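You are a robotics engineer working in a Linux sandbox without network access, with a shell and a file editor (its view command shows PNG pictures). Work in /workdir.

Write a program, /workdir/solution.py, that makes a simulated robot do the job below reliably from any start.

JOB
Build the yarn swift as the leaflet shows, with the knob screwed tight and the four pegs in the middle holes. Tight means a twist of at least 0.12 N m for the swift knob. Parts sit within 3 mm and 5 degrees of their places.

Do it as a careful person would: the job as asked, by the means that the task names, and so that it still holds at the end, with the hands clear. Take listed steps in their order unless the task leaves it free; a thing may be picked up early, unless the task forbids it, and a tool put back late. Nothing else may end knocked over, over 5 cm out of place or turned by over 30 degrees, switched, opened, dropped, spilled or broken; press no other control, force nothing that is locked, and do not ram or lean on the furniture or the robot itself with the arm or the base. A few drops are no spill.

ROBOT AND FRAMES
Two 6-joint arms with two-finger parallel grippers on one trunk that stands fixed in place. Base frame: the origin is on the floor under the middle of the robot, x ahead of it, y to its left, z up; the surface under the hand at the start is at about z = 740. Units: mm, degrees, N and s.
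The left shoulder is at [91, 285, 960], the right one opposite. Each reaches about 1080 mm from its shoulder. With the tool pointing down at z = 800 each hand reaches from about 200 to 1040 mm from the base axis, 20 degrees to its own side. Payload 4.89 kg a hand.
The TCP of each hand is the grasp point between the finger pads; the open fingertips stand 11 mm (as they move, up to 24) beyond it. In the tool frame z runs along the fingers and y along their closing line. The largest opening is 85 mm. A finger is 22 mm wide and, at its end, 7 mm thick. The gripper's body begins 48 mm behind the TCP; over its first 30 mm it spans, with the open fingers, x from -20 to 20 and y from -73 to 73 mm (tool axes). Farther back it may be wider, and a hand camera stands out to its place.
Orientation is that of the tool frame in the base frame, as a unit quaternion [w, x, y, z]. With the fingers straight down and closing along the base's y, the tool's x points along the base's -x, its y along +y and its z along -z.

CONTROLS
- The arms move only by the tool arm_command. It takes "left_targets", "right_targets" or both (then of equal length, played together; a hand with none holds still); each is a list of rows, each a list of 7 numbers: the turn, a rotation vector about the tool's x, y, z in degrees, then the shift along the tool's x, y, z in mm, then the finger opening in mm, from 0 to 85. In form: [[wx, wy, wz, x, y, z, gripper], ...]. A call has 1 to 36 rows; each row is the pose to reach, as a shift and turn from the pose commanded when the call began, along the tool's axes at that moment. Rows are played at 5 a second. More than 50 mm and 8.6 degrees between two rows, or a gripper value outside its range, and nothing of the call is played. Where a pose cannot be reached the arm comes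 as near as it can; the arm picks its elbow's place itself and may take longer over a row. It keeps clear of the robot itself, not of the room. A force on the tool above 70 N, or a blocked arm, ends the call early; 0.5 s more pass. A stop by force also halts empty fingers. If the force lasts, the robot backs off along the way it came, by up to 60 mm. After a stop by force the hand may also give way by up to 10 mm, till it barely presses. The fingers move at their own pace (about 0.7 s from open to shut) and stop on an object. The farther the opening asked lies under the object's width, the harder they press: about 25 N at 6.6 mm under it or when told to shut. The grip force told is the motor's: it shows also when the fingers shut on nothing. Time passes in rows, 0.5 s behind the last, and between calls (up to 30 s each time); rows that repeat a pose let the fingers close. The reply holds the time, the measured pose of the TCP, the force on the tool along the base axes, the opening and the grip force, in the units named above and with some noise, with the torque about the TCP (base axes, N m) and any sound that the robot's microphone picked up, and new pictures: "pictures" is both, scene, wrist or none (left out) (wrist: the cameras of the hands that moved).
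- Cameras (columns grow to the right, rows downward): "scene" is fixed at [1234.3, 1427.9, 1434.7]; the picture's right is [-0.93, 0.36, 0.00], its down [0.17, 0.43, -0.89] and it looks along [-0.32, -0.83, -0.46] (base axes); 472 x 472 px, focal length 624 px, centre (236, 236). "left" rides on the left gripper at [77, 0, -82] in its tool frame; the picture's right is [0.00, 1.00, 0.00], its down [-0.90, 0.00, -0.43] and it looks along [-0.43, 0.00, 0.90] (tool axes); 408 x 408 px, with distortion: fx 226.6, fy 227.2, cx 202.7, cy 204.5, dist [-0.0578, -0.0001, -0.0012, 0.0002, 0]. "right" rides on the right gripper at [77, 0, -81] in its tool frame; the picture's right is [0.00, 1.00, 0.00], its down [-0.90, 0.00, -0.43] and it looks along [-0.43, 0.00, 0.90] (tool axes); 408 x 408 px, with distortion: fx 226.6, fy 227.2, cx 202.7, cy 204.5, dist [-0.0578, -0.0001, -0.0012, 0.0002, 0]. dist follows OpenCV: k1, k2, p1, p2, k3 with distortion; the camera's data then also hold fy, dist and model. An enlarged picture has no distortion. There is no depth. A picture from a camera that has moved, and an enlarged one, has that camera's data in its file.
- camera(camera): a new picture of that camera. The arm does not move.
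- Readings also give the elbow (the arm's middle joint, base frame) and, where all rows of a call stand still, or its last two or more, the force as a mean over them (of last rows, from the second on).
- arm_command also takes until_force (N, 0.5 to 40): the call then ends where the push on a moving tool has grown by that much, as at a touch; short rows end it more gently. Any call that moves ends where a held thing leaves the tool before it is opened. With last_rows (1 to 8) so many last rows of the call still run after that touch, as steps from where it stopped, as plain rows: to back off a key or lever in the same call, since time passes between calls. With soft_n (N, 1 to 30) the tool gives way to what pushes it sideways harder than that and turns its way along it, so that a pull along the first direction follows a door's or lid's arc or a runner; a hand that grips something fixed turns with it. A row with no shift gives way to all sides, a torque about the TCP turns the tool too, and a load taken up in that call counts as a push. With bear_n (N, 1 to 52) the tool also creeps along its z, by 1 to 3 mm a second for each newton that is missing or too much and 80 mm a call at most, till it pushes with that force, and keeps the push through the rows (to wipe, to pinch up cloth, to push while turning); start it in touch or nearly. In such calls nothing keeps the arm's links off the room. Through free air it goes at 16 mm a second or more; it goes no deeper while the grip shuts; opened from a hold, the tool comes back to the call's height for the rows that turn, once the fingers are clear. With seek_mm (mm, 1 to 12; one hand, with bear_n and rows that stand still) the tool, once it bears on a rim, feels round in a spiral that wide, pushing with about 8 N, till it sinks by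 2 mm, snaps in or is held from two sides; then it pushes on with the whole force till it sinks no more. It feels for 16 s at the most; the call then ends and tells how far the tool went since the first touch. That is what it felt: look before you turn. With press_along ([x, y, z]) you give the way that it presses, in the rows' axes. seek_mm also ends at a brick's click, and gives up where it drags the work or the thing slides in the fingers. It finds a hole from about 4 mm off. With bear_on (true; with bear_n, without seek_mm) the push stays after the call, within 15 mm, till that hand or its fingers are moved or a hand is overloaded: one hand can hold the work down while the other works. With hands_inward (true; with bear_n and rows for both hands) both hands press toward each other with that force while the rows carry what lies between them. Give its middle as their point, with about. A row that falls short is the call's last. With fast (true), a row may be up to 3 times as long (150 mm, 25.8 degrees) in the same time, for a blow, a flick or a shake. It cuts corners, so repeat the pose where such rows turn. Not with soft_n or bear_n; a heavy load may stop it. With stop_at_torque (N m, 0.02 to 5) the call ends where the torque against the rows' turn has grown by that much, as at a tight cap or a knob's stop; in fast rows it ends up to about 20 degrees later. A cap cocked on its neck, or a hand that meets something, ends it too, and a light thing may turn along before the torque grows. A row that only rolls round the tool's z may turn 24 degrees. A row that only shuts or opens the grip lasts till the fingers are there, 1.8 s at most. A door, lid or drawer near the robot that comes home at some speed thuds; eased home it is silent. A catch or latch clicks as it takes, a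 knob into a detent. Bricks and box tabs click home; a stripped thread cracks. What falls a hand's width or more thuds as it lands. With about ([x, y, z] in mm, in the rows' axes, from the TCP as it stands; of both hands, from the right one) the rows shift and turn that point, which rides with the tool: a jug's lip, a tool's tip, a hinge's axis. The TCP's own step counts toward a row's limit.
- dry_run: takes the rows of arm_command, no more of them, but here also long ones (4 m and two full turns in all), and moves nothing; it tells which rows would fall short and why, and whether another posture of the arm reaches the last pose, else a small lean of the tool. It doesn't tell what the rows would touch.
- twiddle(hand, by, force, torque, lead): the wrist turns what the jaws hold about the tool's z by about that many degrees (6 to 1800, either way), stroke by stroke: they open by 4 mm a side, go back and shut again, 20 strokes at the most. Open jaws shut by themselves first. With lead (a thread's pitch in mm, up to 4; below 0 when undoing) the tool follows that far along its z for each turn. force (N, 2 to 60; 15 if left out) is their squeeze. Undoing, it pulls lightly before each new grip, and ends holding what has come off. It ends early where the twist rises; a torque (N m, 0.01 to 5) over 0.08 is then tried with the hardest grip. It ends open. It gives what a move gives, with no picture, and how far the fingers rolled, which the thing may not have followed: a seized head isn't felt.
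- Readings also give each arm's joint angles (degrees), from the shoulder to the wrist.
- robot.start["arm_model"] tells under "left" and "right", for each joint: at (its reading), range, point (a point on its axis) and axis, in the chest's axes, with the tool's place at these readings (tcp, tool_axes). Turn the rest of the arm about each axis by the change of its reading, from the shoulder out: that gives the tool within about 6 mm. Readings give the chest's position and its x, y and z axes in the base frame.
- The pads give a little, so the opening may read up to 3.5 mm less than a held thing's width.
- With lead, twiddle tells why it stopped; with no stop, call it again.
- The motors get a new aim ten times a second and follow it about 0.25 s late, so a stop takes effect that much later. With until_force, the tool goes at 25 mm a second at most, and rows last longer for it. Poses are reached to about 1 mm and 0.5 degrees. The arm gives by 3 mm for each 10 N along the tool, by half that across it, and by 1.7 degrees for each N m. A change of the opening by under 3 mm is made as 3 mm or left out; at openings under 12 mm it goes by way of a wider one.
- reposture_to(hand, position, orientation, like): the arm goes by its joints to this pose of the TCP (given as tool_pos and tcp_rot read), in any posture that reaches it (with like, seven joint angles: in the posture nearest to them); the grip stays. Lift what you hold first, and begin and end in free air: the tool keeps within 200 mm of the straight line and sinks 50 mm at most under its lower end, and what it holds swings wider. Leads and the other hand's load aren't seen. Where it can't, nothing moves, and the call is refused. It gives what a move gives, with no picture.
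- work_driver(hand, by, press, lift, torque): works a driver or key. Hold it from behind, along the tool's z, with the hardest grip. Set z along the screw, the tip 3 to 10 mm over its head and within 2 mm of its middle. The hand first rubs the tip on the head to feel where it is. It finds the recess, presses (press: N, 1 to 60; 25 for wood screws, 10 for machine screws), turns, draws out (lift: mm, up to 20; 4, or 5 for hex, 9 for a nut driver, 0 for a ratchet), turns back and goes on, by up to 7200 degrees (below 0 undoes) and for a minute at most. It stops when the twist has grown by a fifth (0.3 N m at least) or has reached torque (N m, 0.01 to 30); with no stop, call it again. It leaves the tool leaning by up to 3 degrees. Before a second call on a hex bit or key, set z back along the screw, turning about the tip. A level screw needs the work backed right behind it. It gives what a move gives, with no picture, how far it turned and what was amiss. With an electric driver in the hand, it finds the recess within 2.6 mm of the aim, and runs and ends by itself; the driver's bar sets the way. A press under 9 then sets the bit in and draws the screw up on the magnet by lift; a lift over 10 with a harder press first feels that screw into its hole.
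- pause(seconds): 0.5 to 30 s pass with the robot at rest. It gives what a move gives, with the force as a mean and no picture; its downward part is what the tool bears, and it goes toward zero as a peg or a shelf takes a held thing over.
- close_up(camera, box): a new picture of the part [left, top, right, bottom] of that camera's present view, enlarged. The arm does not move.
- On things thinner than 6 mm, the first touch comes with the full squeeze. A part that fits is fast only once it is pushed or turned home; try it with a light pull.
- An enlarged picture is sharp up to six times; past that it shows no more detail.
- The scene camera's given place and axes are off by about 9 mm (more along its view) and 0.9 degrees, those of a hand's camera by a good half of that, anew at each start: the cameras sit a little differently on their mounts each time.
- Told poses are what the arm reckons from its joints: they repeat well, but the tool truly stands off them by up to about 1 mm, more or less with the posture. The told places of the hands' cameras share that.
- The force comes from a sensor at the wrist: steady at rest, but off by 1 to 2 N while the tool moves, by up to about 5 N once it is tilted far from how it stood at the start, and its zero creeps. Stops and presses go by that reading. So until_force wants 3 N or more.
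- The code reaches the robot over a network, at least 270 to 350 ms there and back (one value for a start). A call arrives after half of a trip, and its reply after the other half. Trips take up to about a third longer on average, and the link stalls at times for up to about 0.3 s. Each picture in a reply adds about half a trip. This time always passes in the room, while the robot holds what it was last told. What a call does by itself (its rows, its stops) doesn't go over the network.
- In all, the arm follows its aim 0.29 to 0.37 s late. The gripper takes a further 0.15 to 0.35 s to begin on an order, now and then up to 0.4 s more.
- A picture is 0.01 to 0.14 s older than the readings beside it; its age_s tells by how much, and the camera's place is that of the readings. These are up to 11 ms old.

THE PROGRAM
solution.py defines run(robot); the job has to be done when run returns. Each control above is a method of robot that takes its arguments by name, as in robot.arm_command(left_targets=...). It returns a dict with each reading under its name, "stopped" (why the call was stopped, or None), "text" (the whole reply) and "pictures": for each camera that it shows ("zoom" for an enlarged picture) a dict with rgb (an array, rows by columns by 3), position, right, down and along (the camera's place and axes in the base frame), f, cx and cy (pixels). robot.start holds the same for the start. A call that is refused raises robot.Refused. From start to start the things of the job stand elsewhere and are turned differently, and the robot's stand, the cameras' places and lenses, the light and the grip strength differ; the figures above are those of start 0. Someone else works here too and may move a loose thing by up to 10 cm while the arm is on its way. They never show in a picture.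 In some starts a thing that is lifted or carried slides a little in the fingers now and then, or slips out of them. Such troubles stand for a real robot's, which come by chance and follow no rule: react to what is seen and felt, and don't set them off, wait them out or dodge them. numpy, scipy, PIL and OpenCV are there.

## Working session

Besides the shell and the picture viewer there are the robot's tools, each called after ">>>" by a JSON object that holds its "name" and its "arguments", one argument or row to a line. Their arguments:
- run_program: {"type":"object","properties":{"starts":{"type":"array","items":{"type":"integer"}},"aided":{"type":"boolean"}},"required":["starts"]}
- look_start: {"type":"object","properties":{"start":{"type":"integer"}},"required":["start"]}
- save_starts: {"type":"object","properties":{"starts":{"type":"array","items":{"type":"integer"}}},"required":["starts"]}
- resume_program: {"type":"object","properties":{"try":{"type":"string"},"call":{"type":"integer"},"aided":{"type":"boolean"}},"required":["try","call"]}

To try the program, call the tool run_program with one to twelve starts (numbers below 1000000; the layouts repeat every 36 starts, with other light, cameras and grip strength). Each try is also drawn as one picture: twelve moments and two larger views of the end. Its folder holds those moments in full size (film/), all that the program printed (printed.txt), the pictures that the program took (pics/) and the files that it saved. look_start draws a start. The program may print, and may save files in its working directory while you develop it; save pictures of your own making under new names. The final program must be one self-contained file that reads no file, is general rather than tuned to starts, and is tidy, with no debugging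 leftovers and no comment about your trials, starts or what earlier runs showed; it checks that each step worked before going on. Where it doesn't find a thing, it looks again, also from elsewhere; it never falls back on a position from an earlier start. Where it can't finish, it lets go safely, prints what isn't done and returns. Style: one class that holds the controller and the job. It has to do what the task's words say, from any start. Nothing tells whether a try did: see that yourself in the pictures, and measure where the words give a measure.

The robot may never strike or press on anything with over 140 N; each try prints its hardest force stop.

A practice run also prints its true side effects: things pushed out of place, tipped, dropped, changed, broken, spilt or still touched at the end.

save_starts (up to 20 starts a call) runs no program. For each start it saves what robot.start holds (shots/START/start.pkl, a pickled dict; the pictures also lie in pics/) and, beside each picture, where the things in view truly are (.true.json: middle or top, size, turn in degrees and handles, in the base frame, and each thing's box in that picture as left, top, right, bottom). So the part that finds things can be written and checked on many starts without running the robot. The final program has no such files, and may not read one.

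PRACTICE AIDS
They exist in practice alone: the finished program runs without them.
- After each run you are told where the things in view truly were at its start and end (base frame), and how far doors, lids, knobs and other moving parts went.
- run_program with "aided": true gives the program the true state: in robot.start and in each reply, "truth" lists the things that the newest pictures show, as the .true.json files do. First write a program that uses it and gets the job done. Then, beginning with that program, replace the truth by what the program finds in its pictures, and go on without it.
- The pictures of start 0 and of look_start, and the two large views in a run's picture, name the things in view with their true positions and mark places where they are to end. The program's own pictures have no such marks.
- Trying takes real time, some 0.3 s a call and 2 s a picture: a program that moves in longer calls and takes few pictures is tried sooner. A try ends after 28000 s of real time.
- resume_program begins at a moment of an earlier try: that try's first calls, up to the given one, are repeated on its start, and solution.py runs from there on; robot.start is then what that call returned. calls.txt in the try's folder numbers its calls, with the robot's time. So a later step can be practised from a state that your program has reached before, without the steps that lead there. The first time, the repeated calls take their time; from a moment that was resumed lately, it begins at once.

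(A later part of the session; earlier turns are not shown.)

```bash
cd /workdir; cat src/b_sight.py
```

```text
    # ------------------------------------------------------------------ geometry

    @staticmethod
    def heading(yaw):
        return np.array([np.cos(np.radians(yaw)), np.sin(np.radians(yaw)), 0.0])

    @staticmethod
    def bearing(vector):
        return np.degrees(np.arctan2(vector[1], vector[0]))

    @staticmethod
    def turned(yaw, tilt=0):
        return Rotation.from_euler('ZY', [yaw, -tilt], degrees=True).as_matrix()

    @staticmethod
    def axes(attitude):
        yaw, roll, lean = attitude
        return Rotation.from_euler('ZXY', [yaw, roll, lean + 180], degrees=True).as_matrix()

    @staticmethod
    def ring(radius, height, x=0.0, count=48):
        a = np.arange(count) * 2 * np.pi / count
        return np.stack([x + radius * np.cos(a), radius * np.sin(a), np.full(count, height)], 1)

    @staticmethod
    def corners(box):
        return np.array(list(itertools.product(*box)), float)

    @staticmethod
    def fingertip(gap):
        """How far the fingertips stand beyond the TCP at this opening."""
        return 57.15 * np.sqrt(1 - (gap / 114.3 - 0.1028) ** 2) - 32.85

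    def thing(self, kind, p, R=np.eye(3)):
        return Record(kind=kind, p=np.array(p, float), R=R)

    def pointing(self, kind, p, down):
        """A thing whose axis, from its top to its underside, runs along down."""
        tilt = np.degrees(np.arctan2(np.hypot(*down[:2]), -down[2]))
        return self.thing(kind, p, self.turned(self.bearing(down), tilt))

    @staticmethod
    def apart(thing, other):
        return np.linalg.norm((thing.p - other.p)[:2])

    @staticmethod
    def tilt(thing):
        return np.degrees(np.arccos(np.clip(thing.R[2, 2], -1, 1)))

    def box(self, kind):
        length, width, height = self.SIZE[kind]
        heights = (-self.TIP, 9.5) if kind == 'peg' else (0, height)
        return (-length / 2, length / 2), (-width / 2, width / 2), heights

    def middle(self, thing):
        return thing.p + np.mean(self.box(thing.kind)[2]) * thing.R[:, 2]

    def in_hand(self):
        """The held thing in the base frame."""
        p, R = self.pose()
        return self.thing(self.held.kind, p + R @ self.held.p, R @ self.held.R)

    def note_in_hand(self, thing):
        p, R = self.pose()
        self.held = self.thing(thing.kind, R.T @ (thing.p - p), R.T @ thing.R)

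    # ------------------------------------------------------------------ pictures

    def look(self):
        return self.prepared(self.robot.camera(camera='left')['pictures']['left'])

    def enlarge(self, pic, point, radius):
        """A close-up of the ball of this radius round a point of the present view."""
        size = len(pic['rgb'])
        half = float(np.clip(radius * self.scale(pic, point), 34, 130))
        u, v = np.clip(self.project(pic, point), half, size - half)
        box = [int(round(edge)) for edge in (u - half, v - half, u + half, v + half)]
        return self.prepared(self.robot.close_up(camera='left', box=box)['pictures']['zoom'])

    def prepared(self, pic):
        """The picture with what belongs to it: camera axes, hand pose, opening and load."""
        u, _, vt = np.linalg.svd(np.array([pic['right'], pic['down'], pic['along']], float))
        return dict(pic, axes=u @ vt, pose=self.pose(), gap=self.gap(),
                    load=self.in_hand() if self.held else None,
                    smooth=cv2.GaussianBlur(pic['rgb'].astype(np.float32), (0, 0), 0.8))

    def camera(self, pic, mount=None):
        """True place and axes of the camera, given the shift and turn it has on its mount."""
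        mount = self.mount if mount is None else mount
        turn = Rotation.from_rotvec(mount[3:], degrees=True).as_matrix()
        return pic['position'] + pic['axes'].T @ mount[:3], turn @ pic['axes']

    def project(self, pic, points, mount=None):
        eye, axes = self.camera(pic, mount)
        v = (points - eye) @ axes.T
        depth = np.maximum(v[..., 2], 1)
        x, y = np.clip(v[..., 0] / depth, -2, 2), np.clip(v[..., 1] / depth, -2, 2)
        if 'dist' in pic:
            k1, k2, p1, p2, k3 = pic['dist']
            r = x * x + y * y
            near = np.minimum(r, 2.5)
            k = 1 + near * (k1 + near * (k2 + near * k3))
            x, y = (x * k + 2 * p1 * x * y + p2 * (r + 2 * x * x),
                    y * k + 2 * p2 * x * y + p1 * (r + 2 * y * y))
        return np.stack([pic['cx'] + pic['f'] * x, pic['cy'] + pic.get('fy', pic['f']) * y], -1) - 0.5

    def scale(self, pic, point):
        """Pixels to the millimetre at a point."""
        eye, axes = self.camera(pic)
        return pic['f'] / max((point - eye) @ axes[2], 40)

    def at_height(self, pic, point, z):
        """The point at height z that the picture shows in the same place."""
        eye = self.camera(pic)[0]
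        return eye + (point - eye) * (z - eye[2]) / (point[..., 2:] - eye[2])

    def unhidden(self, pic, with_load=True):
        """Mask of the pixels that neither the hand nor its load covers."""
        p, R = pic['pose']
        half, tip = pic['gap'] / 2, self.fingertip(pic['gap'])
        finger = self.corners([(-11.5, 11.5), (half, half + 14), (tip - 39, tip + 0.5)])
        links = np.vstack([self.corners([(-14, 19), (half + 3, half + 24), (tip - 39, tip - 42)]),
                           self.corners([(-14, 20), (max(half - 20, 6), half + 36), (-52, -60)])])
        palm = self.corners([(-15, 15), (0, 45), (-52, -60)])
        clouds = [p + (c * [1, side, 1]) @ R.T for c in (finger, links, palm) for side in (1, -1)]
        if with_load and pic['load']:
            load = pic['load']
            cloud = self.corners(self.box(load.kind))
            clouds.append(load.p + np.vstack([cloud * [k, 1, 1] for k in (1, 0.6, 0.3)]) @ load.R.T)
        mask = np.ones(pic['rgb'].shape[:2], np.uint8)
        for cloud in clouds + pic.get('covers', []):
            cv2.fillConvexPoly(mask, cv2.convexHull(self.project(pic, cloud).round().astype(np.int32)), 0)
        return cv2.erode(mask, np.ones((5, 5), np.uint8), borderValue=0)

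    @staticmethod
    def sample(image, uv):
        uv = uv.astype(np.float32)
        return cv2.remap(image, uv[..., 0], uv[..., 1], cv2.INTER_LINEAR)

    def plan_view(self, pic, z, pitch):
        """The picture laid on a level plane: grid points, their colours, and which are seen."""
        eye, axes = self.camera(pic)
        middle = eye + axes[2] * (z - eye[2]) / axes[2][2]
        steps = np.arange(-1.1 * (eye[2] - z), 1.1 * (eye[2] - z), pitch)
        grid = middle + np.stack(np.meshgrid(steps, steps, [0.0]), -1)[:, :, 0]
        uv = self.project(pic, grid)
        return grid, self.sample(pic['smooth'], uv), self.sample(self.unhidden(pic), uv) > 0

    # ------------------------------------------------------------------ fitting outlines

    def outline(self, pic, kind, p, R, mount=None, held=False):
        """The visible outline, piece by piece, as (points in the thing's frame, pixels, normals)."""
        loops, hulls = [], []
        for solid in self.SOLIDS.get(kind, ()):
            cloud = np.vstack([self.ring(r, z, count=120 if r > 30 else 40) for r, z in solid])
            uv = self.project(pic, p + cloud @ R.T, mount).astype(np.float32)
            order = cv2.convexHull(uv, returnPoints=False)[:, 0]
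            hulls.append(uv[order])
            order = np.r_[order, order[0]]
            way = np.r_[0, np.cumsum(np.linalg.norm(np.diff(uv[order], axis=0), axis=1))]
            at = np.linspace(0, way[-1], int(np.clip(way[-1] / 2, 24, 110)), endpoint=False)
            loops.append(np.stack([np.interp(at, way, column) for column in cloud[order].T], 1))
        eye_height = (self.camera(pic, mount)[0] - p) @ R[:, 2]
        loops += [self.ring(r, z, x, 72 if r > 9 else 24) for x, r, z in self.RIMS.get(kind, ())
                  if (eye_height > z) == (z > 0)]
        mask, pieces = self.unhidden(pic, not held), []
        for index, points in enumerate(loops):
            uv = self.project(pic, p + points @ R.T, mount)
            along = np.roll(uv, -1, 0) - np.roll(uv, 1, 0)
            normal = along[:, ::-1] * [1, -1] / (np.linalg.norm(along, axis=1)[:, None] + 1e-9)
            keep = self.sample(mask, uv[None])[0] > 0
            for other, hull in enumerate(hulls):
                if other != index < len(hulls):
                    keep &= [cv2.pointPolygonTest(hull, tuple(map(float, q)), True) < -1 for q in uv]
            if keep.sum() >= 8:
                pieces.append((points[keep], uv[keep], normal[keep]))
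        if pieces and 'arm' not in kind:
            pieces = [tuple(np.vstack(part) for part in zip(*pieces))]
        return pieces

    @staticmethod
    def edge_image(pic, kind):
        """Bare steel mirrors its surroundings, so it is told by hue more than by brightness."""
        image = pic['smooth']
        return image - 0.7 * image.mean(2, keepdims=True) if kind == 'spindle' else image

    @staticmethod
    def best_shift(image, uv, normal, reach):
        """The whole-pixel shift that lays an outline best on the picture's edges."""
        pad = ((reach + 1, reach + 1), (reach + 1, reach + 1), (0, 0))
        gy, gx = (np.pad(g, pad) for g in np.gradient(cv2.GaussianBlur(image, (0, 0), 1), axis=(0, 1)))
        score = 0
        for (u, v), (nu, nv) in zip(uv.round().astype(int) + 1, normal):
            window = np.s_[v:v + 2 * reach + 1, u:u + 2 * reach + 1]
            across = np.linalg.norm(gx[window] * nu + gy[window] * nv, axis=2)
            along = np.linalg.norm(gy[window] * nu - gx[window] * nv, axis=2)
            edge = np.maximum(across - along, 0)
            score = score + edge / (edge + 8)
        row, column = np.unravel_index(np.argmax(score), score.shape)
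        return np.array([column, row]) - reach

    def edges(self, image, uv, normal, reach):
        """For each outline point: how far along its normal the edge lies, and whether there is one."""
        steps = np.arange(-reach - 1, reach + 1.01, 0.5)
        line = uv[:, None] + steps[None, :, None] * normal[:, None]
        aside = (normal[:, ::-1] * [1, -1])[:, None]
        left, middle, right = (self.sample(image, line + k * aside) for k in (-1, 0, 1))
        profile = (left + middle + right) / 3
        slope = np.linalg.norm(profile[:, 2:] - profile[:, :-2], axis=2)
        peak = np.zeros(slope.shape, bool)
        peak[:, 1:-1] = (slope[:, 1:-1] >= slope[:, :-2]) & (slope[:, 1:-1] >= slope[:, 2:])
        steps, rows = steps[1:-1], np.arange(len(uv))
        best = np.argmax(slope * peak * np.exp(-0.5 * (steps / reach) ** 2), 1).clip(1, len(steps) - 2)
        a, b, c = (slope[rows, best + k] for k in (-1, 0, 1))
        slant = np.linalg.norm(left - right, axis=2)[rows, best + 1] / 2
        found = peak[rows, best] & (b > 4) & (slant < 0.7 * b)
        return steps[best] + (0.25 * (a - c) / np.minimum(a - 2 * b + c, -1e-6)).clip(-0.5, 0.5), found

    def fit(self, views, thing, spread, slack, held=False, calibrate=False):
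        """Lays a thing's outline on one or more views, each a (picture, kind of outline).

        spread tells how far it may lie off (x, y, z and the turns about them, in its own frame),
        slack how far the first, coarse search goes. The answer also holds the share of the outline
        that lies on edges (match, of the worst view), how many pieces of it do (pieces), and the
        length that does, weighted by that share (worth).
        """
        spread = np.r_[spread, np.array([6, 6, 6, 0.7, 0.7, 0.7]) * calibrate]
        free = np.flatnonzero(spread)

        def state(x):
            change = np.zeros(12)
            change[free] = x * spread[free]
            turn = Rotation.from_rotvec(change[3:6], degrees=True).as_matrix()
            return thing.p + thing.R @ change[:3], thing.R @ turn, self.mount + change[6:]

        def misfit(x, targets):
            p, R, mount = state(x)
            gaps = [((self.project(pic, p + points @ R.T, mount) - goal) * normal).sum(1)
                    for pic, points, goal, normal in targets]
            return np.concatenate([g / np.sqrt(1 + abs(g) / 0.6) for g in gaps] + [x])

        def pieces(x):
            for view, (pic, kind) in enumerate(views):
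                for piece in self.outline(pic, kind, *state(x), held):
                    yield (view, pic, self.edge_image(pic, kind), self.scale(pic, thing.p), *piece)

        x = np.zeros(len(free))
        for stage in range(0 if slack else 1, 5):
            targets = []
            for _, pic, image, scale, points, uv, normal in pieces(x):
                if stage == 0:
                    shift = self.best_shift(image, uv, normal, int(min(slack * scale, 110)) + 1)
                    targets.append((pic, points, uv + shift, normal))
                    continue
                reach = max(2.0, min(scale * (1.6, 1.0, 0.7, 0.5)[stage - 1], 10))
                offset, found = self.edges(image, uv, normal, reach)
                targets.append((pic, points[found], (uv + offset[:, None] * normal)[found], normal[found]))
            if len(free):
                x = least_squares(misfit, x, args=(targets,), max_nfev=15).x
        hits, good, length = [[] for _ in views], 0, 0
        for view, _, image, scale, _, uv, normal in pieces(x):
            near = max(0.8, scale * (0.8 if thing.kind == 'knob' else 0.35))
            offset, found = self.edges(image, uv, normal, 2 * near + 0.5)
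            if thing.kind in ('peg', 'arm', *self.ARMS) and found.any():
                offset -= np.clip(np.median(offset[found]), -1.2, 1.2)    # blur makes dark things look smaller
            hit = found & (abs(offset) < near)
            hits[view] += list(hit)
            good += hit.mean() > 0.55
            length += np.linalg.norm(np.diff(uv, axis=0), axis=1).clip(0, 9)[hit[1:]].sum() / scale
        p, R, mount = state(x)
        match = min(np.mean(hit) if len(hit) >= 16 else 0 for hit in hits)
        return Record(kind=thing.kind, p=p, R=R, mount=mount, match=match, pieces=good, worth=match * length)

    # ------------------------------------------------------------------ finding things

    @staticmethod
    def disc_means(image, pitch, inner, outer, sectors=1):
        """Means of the image over the sectors of a ring round each pixel."""
        steps = np.arange(-int(outer / pitch) - 1, int(outer / pitch) + 2) * pitch
        x, y = np.meshgrid(steps, steps)
        inside = (np.hypot(x, y) >= inner) & (np.hypot(x, y) <= outer)
        sector = (np.arctan2(y, x) / (2 * np.pi) * sectors + 0.5) % sectors // 1
        kernels = [(inside & (sector == k)).astype(np.float32) for k in range(sectors)]
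        return np.array([cv2.filter2D(image, -1, kernel / kernel.sum()) for kernel in kernels])

    @staticmethod
    def peaks(score, grid, apart, floor, count):
        rows, columns = np.nonzero((score == ndimage.maximum_filter(score, apart)) & (score > floor))
        order = np.argsort(-score[rows, columns])[:count]
        return grid[rows[order], columns[order]]

    def round_spots(self, pic, kind, z, count):
        """Middles of the likeliest pale round patches of this part's size at height z."""
        radius = self.SIZE[kind][0] / 2
        pitch = radius / 7
        grid, colour, seen = self.plan_view(pic, z, pitch)
        colour = np.sqrt(colour + 10)
        inside = self.disc_means(colour, pitch, 0.55 * radius, 0.9 * radius, 8)
        around = self.disc_means(colour, pitch, 1.12 * radius, 1.45 * radius, 8)
        r, g, _ = np.moveaxis(inside ** 2, 3, 0)
        pale = (r > 0.88 * g) & (r > 100)
        score = np.sort(np.linalg.norm(around - inside, axis=3) * pale, 0)[2:5].mean(0)
        score -= 0.7 * np.linalg.norm(inside.std(0), axis=2) + (pale.sum(0) < 7) * 9
        if kind != 'base':
            bore = inside.mean(0) - self.disc_means(colour, pitch, 0, 3.5)[0]
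            score += np.minimum(bore.mean(2), 3) * (score > 0)
        score *= self.disc_means(seen.astype(np.float32), pitch, 0, 1.3 * radius)[0] > 0.85
        return self.peaks(score, grid, 9, 0.5, count)

    def tinted_spots(self, pic, kind, z, count):
        """Middles of the small patches at height z that stand out most by this part's colour, whatever their shape."""
        _, width, height = self.SIZE[kind]
        pitch = width / 14
        grid, colour, seen = self.plan_view(pic, z, pitch)
        r, g, b = np.moveaxis(np.sqrt(colour + 10), 2, 0)
        tint = {'knob': (g + b) / 2 - r, 'collar': g - b, 'bush': np.minimum(r, b) - 10}[kind]
        around = np.sort(self.disc_means(tint, pitch, 0.65 * width, 0.9 * width, 8), 0)[-2]
        score = self.disc_means(tint, pitch, 0, 0.6 * height)[0] - np.maximum(around, 1)
        score *= self.disc_means(seen.astype(np.float32), pitch, 0, 0.65 * width)[0] > 0.85
        return self.peaks(score, grid, 13, 0.75, count)

    def spot_base(self, pic):
        for spot in self.round_spots(pic, 'base', self.table + 28, 3):
            base = self.fit([(pic, 'base')], self.thing('base', spot - 28 * UP), (20, 20, 8, 0, 0, 0), 15)
            if base.match > 0.55 and abs(base.p[2] - self.table) < 22:
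                return self.thing('base', self.at_height(pic, base.p + 25 * UP, self.table + 25) - 25 * UP)
        return None

    def spot_discs(self, pic, kind):
        """Bushes, collars or knobs that the picture seems to show lying flat, the likeliest first."""
        height, found = self.SIZE[kind][2], []
        spots = self.tinted_spots if kind == 'knob' else self.round_spots
        for spot in spots(pic, kind, self.table + 12 + height, 4):
            disc = self.fit([(pic, kind)], self.thing(kind, spot - height * UP), (8, 8, 10, 0, 0, 0), 6)
            if disc.match > 0.6 and -20 < disc.p[2] - self.table < 85:
                found.append(disc)
        return found

    def disc_guesses(self, pic, kind):
        """Where to look closer for a bush, collar or knob: at those that seem flat, then at patches of its colour."""
        flat = self.spot_discs(pic, kind)
        patches = [self.thing(kind, spot - self.SIZE[kind][2] / 2 * UP)
                   for spot in self.tinted_spots(pic, kind, self.table + 22, 3)]
        return flat + [patch for patch in patches if all(self.apart(patch, disc) > 20 for disc in flat)]

    def fit_fallen_disc(self, pic, disc):
        """The best fit of a bush, collar or knob that leans or lies tipped over about where this one is."""
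        fits = []
        for tilt in (55, 90, 180) if disc.kind == 'knob' else (25, 55, 90):
            for way in range(0, 360, 30 if tilt < 180 else 360):
                guess = self.thing(disc.kind, disc.p, self.turned(way, tilt))
                guess.p += self.middle(disc) - self.middle(guess)
                fits.append(self.fit([(pic, 'fallen ' + disc.kind)], guess, (8, 8, 8, 10, 10, 0), 10))
        return max(fits, key=lambda fit: fit.match * fit.worth)

    def peg_spots(self, pic, z, downs, on_table=None):
        """Likely pegs with their balls at height z, as (ball, way from the ball to the tip)."""
        grid, _, seen = self.plan_view(pic, z + 55 * downs[0][2], 2.5)
        r, g, b = np.moveaxis(pic['smooth'], 2, 0)
        brown = ((r / (g + 1) - 1.06) / 0.17).clip(0, 1) * (r > 1.2 * b) * self.unhidden(pic)
        colour = np.sqrt(pic['smooth'] + 10)
        stations = [(depth, 6.1 + depth / 68, a) for depth in (22, 38, 54, 70, 86, 100) for a in (90, 270)]
        stations += [(0, 9.5, a) for a in range(60, 301, 40)] + [(self.SHOULDER, 6, a) for a in (-30, 30)]
        depth, radius, angle = np.array(stations).T
        maybe = seen & (self.sample(cv2.blur(brown, (5, 5)), self.project(pic, grid)) > 0.4)
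        if on_table:
            maybe &= on_table(self.at_height(pic, grid, self.table)) > 9
        cells = np.flatnonzero(maybe)[:30000]
        score, way = np.zeros(seen.size), np.zeros(seen.size, int)
        for index, down in enumerate(downs if len(cells) else ()):
            balls = grid.reshape(-1, 1, 3)[cells] - 55 * down
            likely = (self.sample(brown, self.project(pic, balls + np.outer([0, 28, 78, 98], down))) > 0.3).sum(1) > 2
            if not likely.any():
                continue
            balls = balls[likely]
            ray = balls - self.camera(pic)[0]
            side = np.cross(down, ray) + 1e-9
            onward = np.cross(ray, side)
            side, onward = (v / np.linalg.norm(v, axis=2, keepdims=True) for v in (side, onward))
            out = np.cos(np.radians(angle))[:, None] * onward + np.sin(np.radians(angle))[:, None] * side
            inner, outer = (self.project(pic, balls + depth[:, None] * down + (radius + k)[:, None] * out)
                            for k in (-2.5, 3))
            step = np.linalg.norm(self.sample(colour, inner) - self.sample(colour, outer), axis=2)
            value = np.zeros(seen.size)
            value[cells[likely]] = (self.sample(brown, inner) * step / (step + 2)).mean(1)
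            way[value > score] = index
            score = np.maximum(score, value)
        spots = self.peaks(score.reshape(seen.shape), np.dstack([grid, way.reshape(seen.shape)]), 11, 0.3, 8)
        return [(spot[:3] - 55 * downs[int(spot[3])], downs[int(spot[3])]) for spot in spots]

    def spot_pegs(self, pic):
        """The pegs that stand in their board."""
        found = []
        for ball, _ in self.peg_spots(pic, self.table + 20 + self.SHOULDER, [-UP]):
            peg = self.fit([(pic, 'seated peg')], self.thing('peg', ball), (6, 6, 1, 0.5, 0.5, 0), 4)
            if peg.match > 0.72 and all(self.apart(peg, other) > 25 for other in found):
                found.append(peg)
        return found

    def past(self, pic, things):
        """The picture without the parts of it that these things take up."""
        return dict(pic, covers=[self.cloud(thing) for thing in things])

    def past_known_things(self, pic):
        arms = [self.built[kind] for kind in self.ARMS if kind in self.built]
        return self.past(pic, [*arms, *self.pegs, *self.seated.values()])

    def fit_fallen_peg(self, pics, peg, heights=(0,)):
        """The best fit near this peg, taken either way round and at these heights along the line of sight."""
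        fits = []
        for height, way in itertools.product(heights, (1, -1)):
            middle = self.at_height(pics[0], self.middle(peg), self.middle(peg)[2] + height)
            guess = self.pointing('peg', middle + way * (peg.p - self.middle(peg)), -way * peg.R[:, 2])
            fits.append(self.fit([(pic, 'peg') for pic in pics], guess, (8, 8, 8, 6, 6, 0), 8))
        best = max(fits, key=lambda fit: fit.worth)
        best.R = self.pointing('peg', best.p, -best.R[:, 2]).R
        return best

    def spot_fallen_pegs(self, pic):
        """Pegs that lie or lean somewhere on the table, the likeliest first."""
        ground, pic, found = self.ground(pic), self.past_known_things(pic), []
        on_table = self.depth_in(ground, ground.bare | ground.covered)
        for height, slope in ((9.5, 0), (30, 0), (73, 0), (60, -0.5), (9.5, 0.5), (110, -1.3)):
            downs = [(self.heading(way) + slope * UP) / np.hypot(1, slope) for way in range(0, 360, 6)]
            for ball, down in self.peg_spots(pic, self.table + height, downs, on_table)[:2]:
                peg = self.fit_fallen_peg([pic], self.pointing('peg', ball, down))
                if peg.match > 0.6 and peg.worth > 90 and -15 < peg.p[2] - self.table < 200:
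                    found.append(peg)
        return sorted(found, key=lambda peg: -peg.worth)

    def arm_guesses(self, pic, z):
        """Where an arm's two middle holes may be, going by the rows of three holes near height z."""
        grid, colour, seen = self.plan_view(pic, z, 1.5)
        red = np.sqrt(colour[..., 0] + 10)
        depth = np.sort(self.disc_means(red, 1.5, 7.5, 12, 8), 0)[1] - self.disc_means(red, 1.5, 0, 3.5)[0]
        holes, eye = self.peaks(depth * seen, grid, 9, 1.0, 60), self.camera(pic)[0]
        rows = [((first + last) / 2, (last - first) / 70) for first, last in itertools.combinations(holes, 2)
                if 52 < np.linalg.norm(last - first) < 92
                and np.linalg.norm(holes - (first + last) / 2, axis=1).min() < 3]
        for (middle, way), side in itertools.product(rows, (1, -1)):
            apart = np.linalg.norm(middle + np.outer([235, 270, 305], side * way)[:, None] - holes, axis=2)
            index, hole = np.unravel_index(apart.argmin(), apart.shape)
            if apart.min() < 13:
                way = (holes[hole] - middle) / (235 + 35 * index)
                yield [eye + (end - eye) / np.linalg.norm(way) for end in (middle, middle + 270 * way)]
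        pairs = [pair for pair in itertools.combinations(rows, 2) if np.linalg.norm(pair[1][0] - pair[0][0]) > 150]
        for pair, slope in itertools.product(pairs, (0, -0.15, 0.15, -0.3, 0.3)):
            line = self.heading(self.bearing(pair[1][0] - pair[0][0]))
            if all(np.linalg.norm(np.cross(way, line)) < 0.1 for _, way in pair):
                along = line * np.sqrt(1 - slope ** 2) + slope * UP
                ends = [eye + (middle - eye) * abs(along @ line - slope * ((middle - eye) @ line) / (z - eye[2]))
                        / np.linalg.norm(way) for middle, way in pair]
                if np.linalg.norm(ends[1] - ends[0] - 270 * along) < 40:
                    yield ends

    def spot_arms(self, pic, z):
        """The arms whose undersides are near height z."""
        found = []
        for first, last in self.arm_guesses(pic, z + 18):
            way = (last - first) / np.linalg.norm(last - first)
            R = Rotation.from_euler('ZY', [np.arctan2(way[1], way[0]), -np.arcsin(way[2])]).as_matrix()
            guess = self.thing('arm', (first + last) / 2 - 18 * R[:, 2], R)
            if any(abs(arm.R[:, 0] @ way) > 0.9 and self.apart(arm, guess) < 25 for arm in found):
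                continue
            for pitch in (0, 5) if way[2] == 0 else (5,):
                arm = self.fit([(pic, 'arm')], guess, (5, 5, 8, 0, pitch, 3), 3)
                if arm.pieces >= 4 and arm.match > 0.7:
                    found.append(arm)
                    break
        return found

    def notch_side(self, pic, arm):
        """Which arm it is: the one with its notch up shows two steps across its top."""
        close = self.enlarge(pic, arm.p + 18 * UP, 45)
        across = np.linspace(-11, 11, 12)
        along = np.arange(-26, 26.1, 0.5)
        top = np.stack(np.meshgrid(along, across, [18.0]), -1)[:, :, 0]
        profile = self.sample(close['smooth'], self.project(close, arm.p + top @ arm.R.T))
        step = np.linalg.norm(np.median(profile[:, 3:] - profile[:, :-3], 0), axis=1)
        at = (along[3:] + along[:-3]) / 2
        steps = [step[abs(at - side * 16.25) < 2].max() for side in (1, -1)]
        return 'lower arm' if min(steps) > 6 and max(steps) > 20 else 'upper arm'

    def ground(self, pic):
        """Grid points on the table's plane, with masks: bare mat, covered by something, and pale."""
        grid, colour, seen = self.plan_view(pic, self.table, 3)
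        green = (colour[..., 1] > 1.07 * colour[..., 0] + 3) & seen
        green = ndimage.binary_opening(green, iterations=2)
        green = ndimage.binary_closing(green, iterations=3) & seen
        labels, count = ndimage.label(green)
        sizes = ndimage.sum(green, labels, range(count + 1))
        green &= sizes[labels] > 500
        table = np.zeros(green.shape, np.uint8)
        if green.any():
            cv2.fillConvexPoly(table, cv2.convexHull(cv2.findNonZero(green.astype(np.uint8))), 1)
        inner = ndimage.binary_erosion(table, iterations=3)
        pale = (colour.min(2) > 0.82 * colour.max(2)) & (colour.min(2) > 130) & seen & ~green
        return Record(grid=grid, bare=green, covered=inner & seen & ~green, pale=pale)

    @staticmethod
    def depth_in(ground, mask):
        """A function that tells how far points lie inside a mask of the ground."""
        depth = 3 * ndimage.distance_transform_edt(mask)

        def at(points):
            cells = ((points - ground.grid[0, 0]) / 3).round().astype(int).clip(0, len(depth) - 1)
            return depth[cells[..., 1], cells[..., 0]]
        return at
```

```bash
cd /workdir; cat src/c_move.py
```

```text
    # ------------------------------------------------------------------ moving

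    def pose(self):
        w, x, y, z = self.reading['left_tcp_rot']
        return np.array(self.reading['left_tool_pos'], float), Rotation.from_quat([x, y, z, w]).as_matrix()

    def gap(self):
        return self.reading['left_finger_gap']

    def attitude(self):
        yaw, roll, lean = Rotation.from_matrix(self.pose()[1] * [-1, 1, -1]).as_euler('ZXY', degrees=True)
        joints = self.reading['left_joint angles']
        wound = joints[6] - joints[0]
        return np.array([wound + (yaw - wound + 180) % 360 - 180, roll, lean])

    def pan(self, point):
        """The way the arm points when its wrist is over this point."""
        way = (point - self.shoulder)[:2]
        return self.bearing(way) + np.degrees(np.arcsin(134 / max(np.linalg.norm(way), 140)))

    def reach(self, p, attitude):
        """How much farther the arm could stretch from this pose."""
        along = self.axes(attitude)[:, 2]
        wrist = p - 242 * along
        pan = self.pan(wrist)
        link = np.cross(along, self.heading(pan + 90))
        wrist = wrist - 100 * link / np.linalg.norm(link) - self.shoulder
        return 811 - np.hypot(wrist @ self.heading(pan), wrist[2])

    def posture(self, p, attitude, spare=0):
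        """The attitude with its yaw wound into the wrist's range; None if the pose is out of reach."""
        pan = self.pan(p - 242 * self.axes(attitude)[:, 2])
        twist = (attitude[0] - pan + 180) % 360 - 180
        if abs(twist) > 163 or self.reach(p, attitude) < spare:
            return None
        return np.array([pan + twist, attitude[1], attitude[2]])

    def command(self, rows, **options):
        """Plays rows of (turn, shift). True if the touch asked for ended them."""
        targets = [[*map(float, row), self.opening] for row in rows]
        self.reading = self.robot.arm_command(left_targets=targets, **options)
        stopped = self.reading['stopped']
        touched = bool(stopped) and 'as was asked' in stopped
        if self.held and stopped and not touched:
            self.reading = self.robot.pause(seconds=1.5)
        if self.held and not self.grips(self.held.kind):
            lost, self.held = self.in_hand(), None
            self.reading = self.robot.pause(seconds=1.5)
            self.loose[lost.kind] = self.thing(lost.kind, np.r_[lost.p[:2], self.table])
            raise RuntimeError(f'the {lost.kind} has left the fingers')
        if stopped and not touched and 'seek_mm' not in options:
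            raise RuntimeError(f'the arm was stopped: {stopped}')
        return touched

    def grips(self, kind):
        width = self.SIZE[kind][1]
        least = (0.8 if width > 20 else 0.55) * width
        return self.reading['left_grasp_force'] > 5 and least < self.gap() < width + 4

    def move(self, p=None, attitude=None, pace=40, rest=2, **options):
        """A straight move; pace is the longest row. True if the touch asked for ended it."""
        (p0, R0), a0 = self.pose(), self.attitude()
        shift = np.zeros(3) if p is None else p - p0
        turn = np.zeros(3) if attitude is None else attitude - a0
        count = int(max(np.linalg.norm(shift) / pace, abs(turn).sum() / 8)) + 1
        parts = (np.arange(count) + 0.5) / count if count > 2 else np.arange(1, count) / count
        way = [(p0 + k * shift, self.axes(a0 + k * turn)) for k in [*parts, 1]]
        while way:
            piece, way = way[:21], way[21:]
            rows = [[*Rotation.from_matrix(R0.T @ R).as_rotvec(degrees=True), *R0.T @ (q - p0)] for q, R in piece]
            if self.command(rows + rows[-1:] * (0 if way else rest), **options):
                return True
            p0, R0 = piece[-1]
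            if np.linalg.norm(self.pose()[0] - p0) > 15:
                raise RuntimeError('the hand does not get where it should')
        return False

    def lift(self, height, **options):
        return self.move(self.pose()[0] + height * UP, **options)

    def settle(self, p, attitude):
        """Goes to a pose in free air and takes out what the arm misses it by."""
        self.move(p, attitude, pace=25)
        if np.linalg.norm(self.pose()[0] - p) > 0.4:
            self.move(p, attitude)
        if np.linalg.norm(self.pose()[0] - p) > 3:
            raise RuntimeError('the hand does not get where it should')

    def set_fingers(self, opening):
        if opening == 0 or abs(opening - self.gap()) > 2:
            self.opening = float(opening)
            self.command(np.zeros((3, 6)))

    def cloud(self, thing):
        """Points on a thing's surface."""
        length, _, height = self.SIZE[thing.kind]
        if thing.kind == 'peg':
            points = np.vstack([self.ring(9, z, count=6) for z in np.arange(8, -self.SHOULDER, -10)])
        elif thing.kind in self.ARMS:
            points = self.corners([np.linspace(-190, 190, 48), (-16, 16), (0, 18)])
        else:
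            points = np.vstack([self.ring(k * length / 2, height, count=length // 3) for k in (0.5, 1)])
        if thing.kind == 'base':
            points = np.vstack([points, self.ring(76, 12), np.outer(np.arange(40, self.SPINDLE + 1, 8), UP)])
        return thing.p + points @ thing.R.T

    def obstacles(self, *besides):
        """Points on all that is known to stand about."""
        things = (self.base, *self.built.values(), *self.loose.values(), *self.pegs, *self.seated.values())
        clouds = [self.cloud(thing) for thing in things if thing and all(thing is not other for other in besides)]
        return np.vstack([self.leaflet, *self.bumps, *clouds])

    @staticmethod
    def box_distance(points, box):
        low, high = np.array(box, float).T
        return np.linalg.norm(np.maximum(np.maximum(low - points, points - high), 0), axis=1).min(initial=1e3)

    def clearance(self, p, attitude, gap, points, load=None):
        """How near the hand, and the load if one is given, comes to the points and the table."""
        R = self.axes(attitude)
        half, tip = gap / 2, self.fingertip(gap)
        knuckles = min(half + 53, 73)
        body = [((-20, 20), (-knuckles, knuckles), (-105, -45)), ((-39, 39), (0, 39), (-300, -90)),
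                ((-54, 0), (0, 17), (-120, -84)), ((0, 98), (0, 16), (-125, -79))]
        fingers = [((-11, 11), (half, half + 8), (tip - 39, tip)), ((-11, 11), (half, half + 14), (tip - 39, tip - 6)),
                   ((-16, 16), (half, half + 26), (tip - 55, tip - 33))]
        local = (points[np.linalg.norm(points - p, axis=1) < 330] - p) @ R
        folded = np.column_stack([local[:, 0], abs(local[:, 1]), local[:, 2]])
        room = min(self.box_distance(folded, box) for box in body + fingers)
        room = min(room, p[2] - self.table - 5 + min((self.corners(box) @ R[2]).min() for box in body))
        if load:
            lowest = p[2] + ((load.p + self.corners(self.box(load.kind)) @ load.R.T) @ R[2]).min()
            room = min(room, self.box_distance((local - load.p) @ load.R, self.box(load.kind)),
                       max(lowest - self.table - 15, 8))
        return room

    def nearer(self, p, pull):
        """The point drawn toward the shoulder, if it lies far out, where the arm cannot rise high."""
        inward = (self.shoulder - p) * [1, 1, 0]
        far = np.linalg.norm(inward)
        return p + inward / far * np.clip(far - 600, 0, pull)

    def route(self, p, attitude):
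        """Poses on the shortest way up, across and down that stays in reach and clear of everything.

        A load rather goes higher than nearer to the robot, where the table ends.
        """
        p0, a0, points = self.pose()[0], self.attitude(), self.obstacles()
        heights, best = range(0, 241, 30), (-np.inf, None)
        ways = itertools.product(heights, heights, (0, 50, 100, 200))
        for rise, fall, pull in sorted(ways, key=lambda way: np.dot(way, (1, 1, 4 if self.held else 1))):
            start, end = p0 + rise * UP, p + fall * UP
            stops = [(start, a0), (self.nearer(start, pull), a0), (self.nearer(end, pull), attitude), (end, attitude)]
            room = 15
            for q, a in self.poses_along(stops):
                room = min(room, self.clearance(q, a, self.gap(), points, self.held))
                room -= 100 * (self.reach(q, a) < min(self.reach(p0, a0), 0) - 3)
                if room <= best[0]:
                    break
            else:
                best = room, stops
                if room >= 15:
                    break
        return best[1] + [(p, attitude)]

    @staticmethod
    def poses_along(stops):
        for (p0, a0), (p1, a1) in zip(stops, stops[1:]):
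            count = int(max(np.linalg.norm(p1 - p0) / 15, abs(a1 - a0).sum() / 5)) + 1
            for k in np.linspace(0, 1, count):
                yield p0 + k * (p1 - p0), a0 + k * (a1 - a0)

    def travel(self, p, attitude):
        last = self.pose()[0], self.attitude()
        for q, a in self.route(p, attitude):
            if np.linalg.norm(q - last[0]) > 1 or abs(a - last[1]).max() > 0.5:
                self.move(q, a, pace=35 if self.held else 45, rest=2 * np.array_equal(q, p))
            last = q, a

    def awkwardness(self, p, attitude, gap, points, headroom):
        """What speaks against a pose: little reach to spare, little room. Infinite if it cannot be done."""
        if self.posture(p, attitude) is None or self.reach(p + headroom * UP, attitude) < 0:
            return np.inf
        room = self.clearance(p, attitude, gap, points)
        if room <= 0:
            return np.inf
        return max(12 - self.reach(p, attitude), 0) / 6 + 1.5 * max(14 - room, 0) + 50 * (room < 3)

    def best_pose(self, offers, gap, points, headroom):
        """Of offers (cost, place, attitude, ...) the cheapest that is in reach and has room, or None."""
        best, least, yaw = None, np.inf, self.attitude()[0]
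        for cost, p, attitude, *rest in offers:
            attitude = self.posture(p, attitude) if cost < least else None
            if attitude is not None:
                cost += abs(attitude[0] - yaw) / 90 + self.awkwardness(p, attitude, gap, points, headroom)
                if cost < least:
                    best, least = (p, attitude, *rest), cost
        return best

    def carrying(self, p, yaw):
        """The pose of the hand, turned to yaw, in which the load stands upright at p."""
        up = self.held.R[:, 2]
        attitude = np.array([yaw, np.degrees(np.arcsin(up[1])), np.degrees(np.arctan2(up[0], -up[2]))])
        return p - self.axes(attitude) @ self.held.p, attitude

    def take(self, thing, p, attitude):
        """From just over a thing: goes down round it, shuts, and notes how it lies in the hand."""
        self.settle(np.r_[p[:2], self.pose()[0][2]], attitude)
        if self.move(p, attitude, pace=5, until_force=5):
            if self.pose()[0][2] > p[2] + 4:
                tips = self.corners([(-6, 6), (-self.gap() / 2 - 4, self.gap() / 2 + 4), [self.fingertip(self.gap())]])
                self.bumps.append(self.pose()[0] + tips @ self.pose()[1].T)
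                raise RuntimeError(f'the fingers met something beside the {thing.kind}')
            self.lift(1)
        self.set_fingers(0)
        if not self.grips(thing.kind):
            self.set_fingers(self.SIZE[thing.kind][1] + 16)
            raise RuntimeError(f'the fingers missed the {thing.kind}')
        self.note_in_hand(thing)
        # The pads centre the thing and square it to themselves.
        middle = self.held.p + self.held.R[:, 2] * self.SIZE[thing.kind][2] / 2
        up = self.held.R[:, 2] * [1, 0, 1]
        up /= np.linalg.norm(up)
        self.held.R = np.column_stack([np.cross([0, -1, 0], up), [0, -1, 0], up])
        self.held.p = middle * [1, 0, 1] - up * self.SIZE[thing.kind][2] / 2
        self.taken_at = self.pose()[0], self.attitude()
        self.loose.pop(thing.kind, None)

    def release(self, back=45):
        """Opens a little and draws the fingers off the thing, which is returned as it was left."""
        thing, self.held = self.in_hand(), None
        self.set_fingers(self.SIZE[thing.kind][1] + 14)
        self.lift(back, pace=20)
        return thing

    def put_down(self, p, attitude):
        """Sets the load down where the hand, in this pose, has it on its support."""
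        attitude = self.posture(p, attitude, -10)
        if attitude is None:
            raise RuntimeError(f'the place for the {self.held.kind} is out of reach')
        self.travel(p + 30 * UP, attitude)
        self.settle(p + 22 * UP, attitude)
        self.lift(-50, pace=3, until_force=4)
        thing = self.release()
        self.loose[thing.kind] = thing

    def put_back(self):
        if self.held:
            self.put_down(*self.taken_at)

    def draw_out(self):
        """Lifts the load, after sliding it out from under whatever is over it."""
        p, attitude, points = self.pose()[0] + 2 * UP, self.attitude(), self.obstacles()

        def room(way):
            stops = [(p + way / 8, attitude), (p + way, attitude), (p + way + 70 * UP, attitude)]
            return min(min(self.clearance(q, a, self.gap(), points, self.held), self.reach(q, a) + 8, 6)
                       for q, a in self.poses_along(stops))

        ways = [np.zeros(3)] + [far * self.heading(way) for far in (25, 50, 90, 140) for way in range(0, 360, 30)]
        way = max(ways, key=lambda way: room(way) - np.linalg.norm(way) / 100)
        if way.any():
            self.lift(2, rest=0)
            self.move(p + way, pace=6, until_force=8)
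        self.lift(40, pace=6, until_force=10)
```

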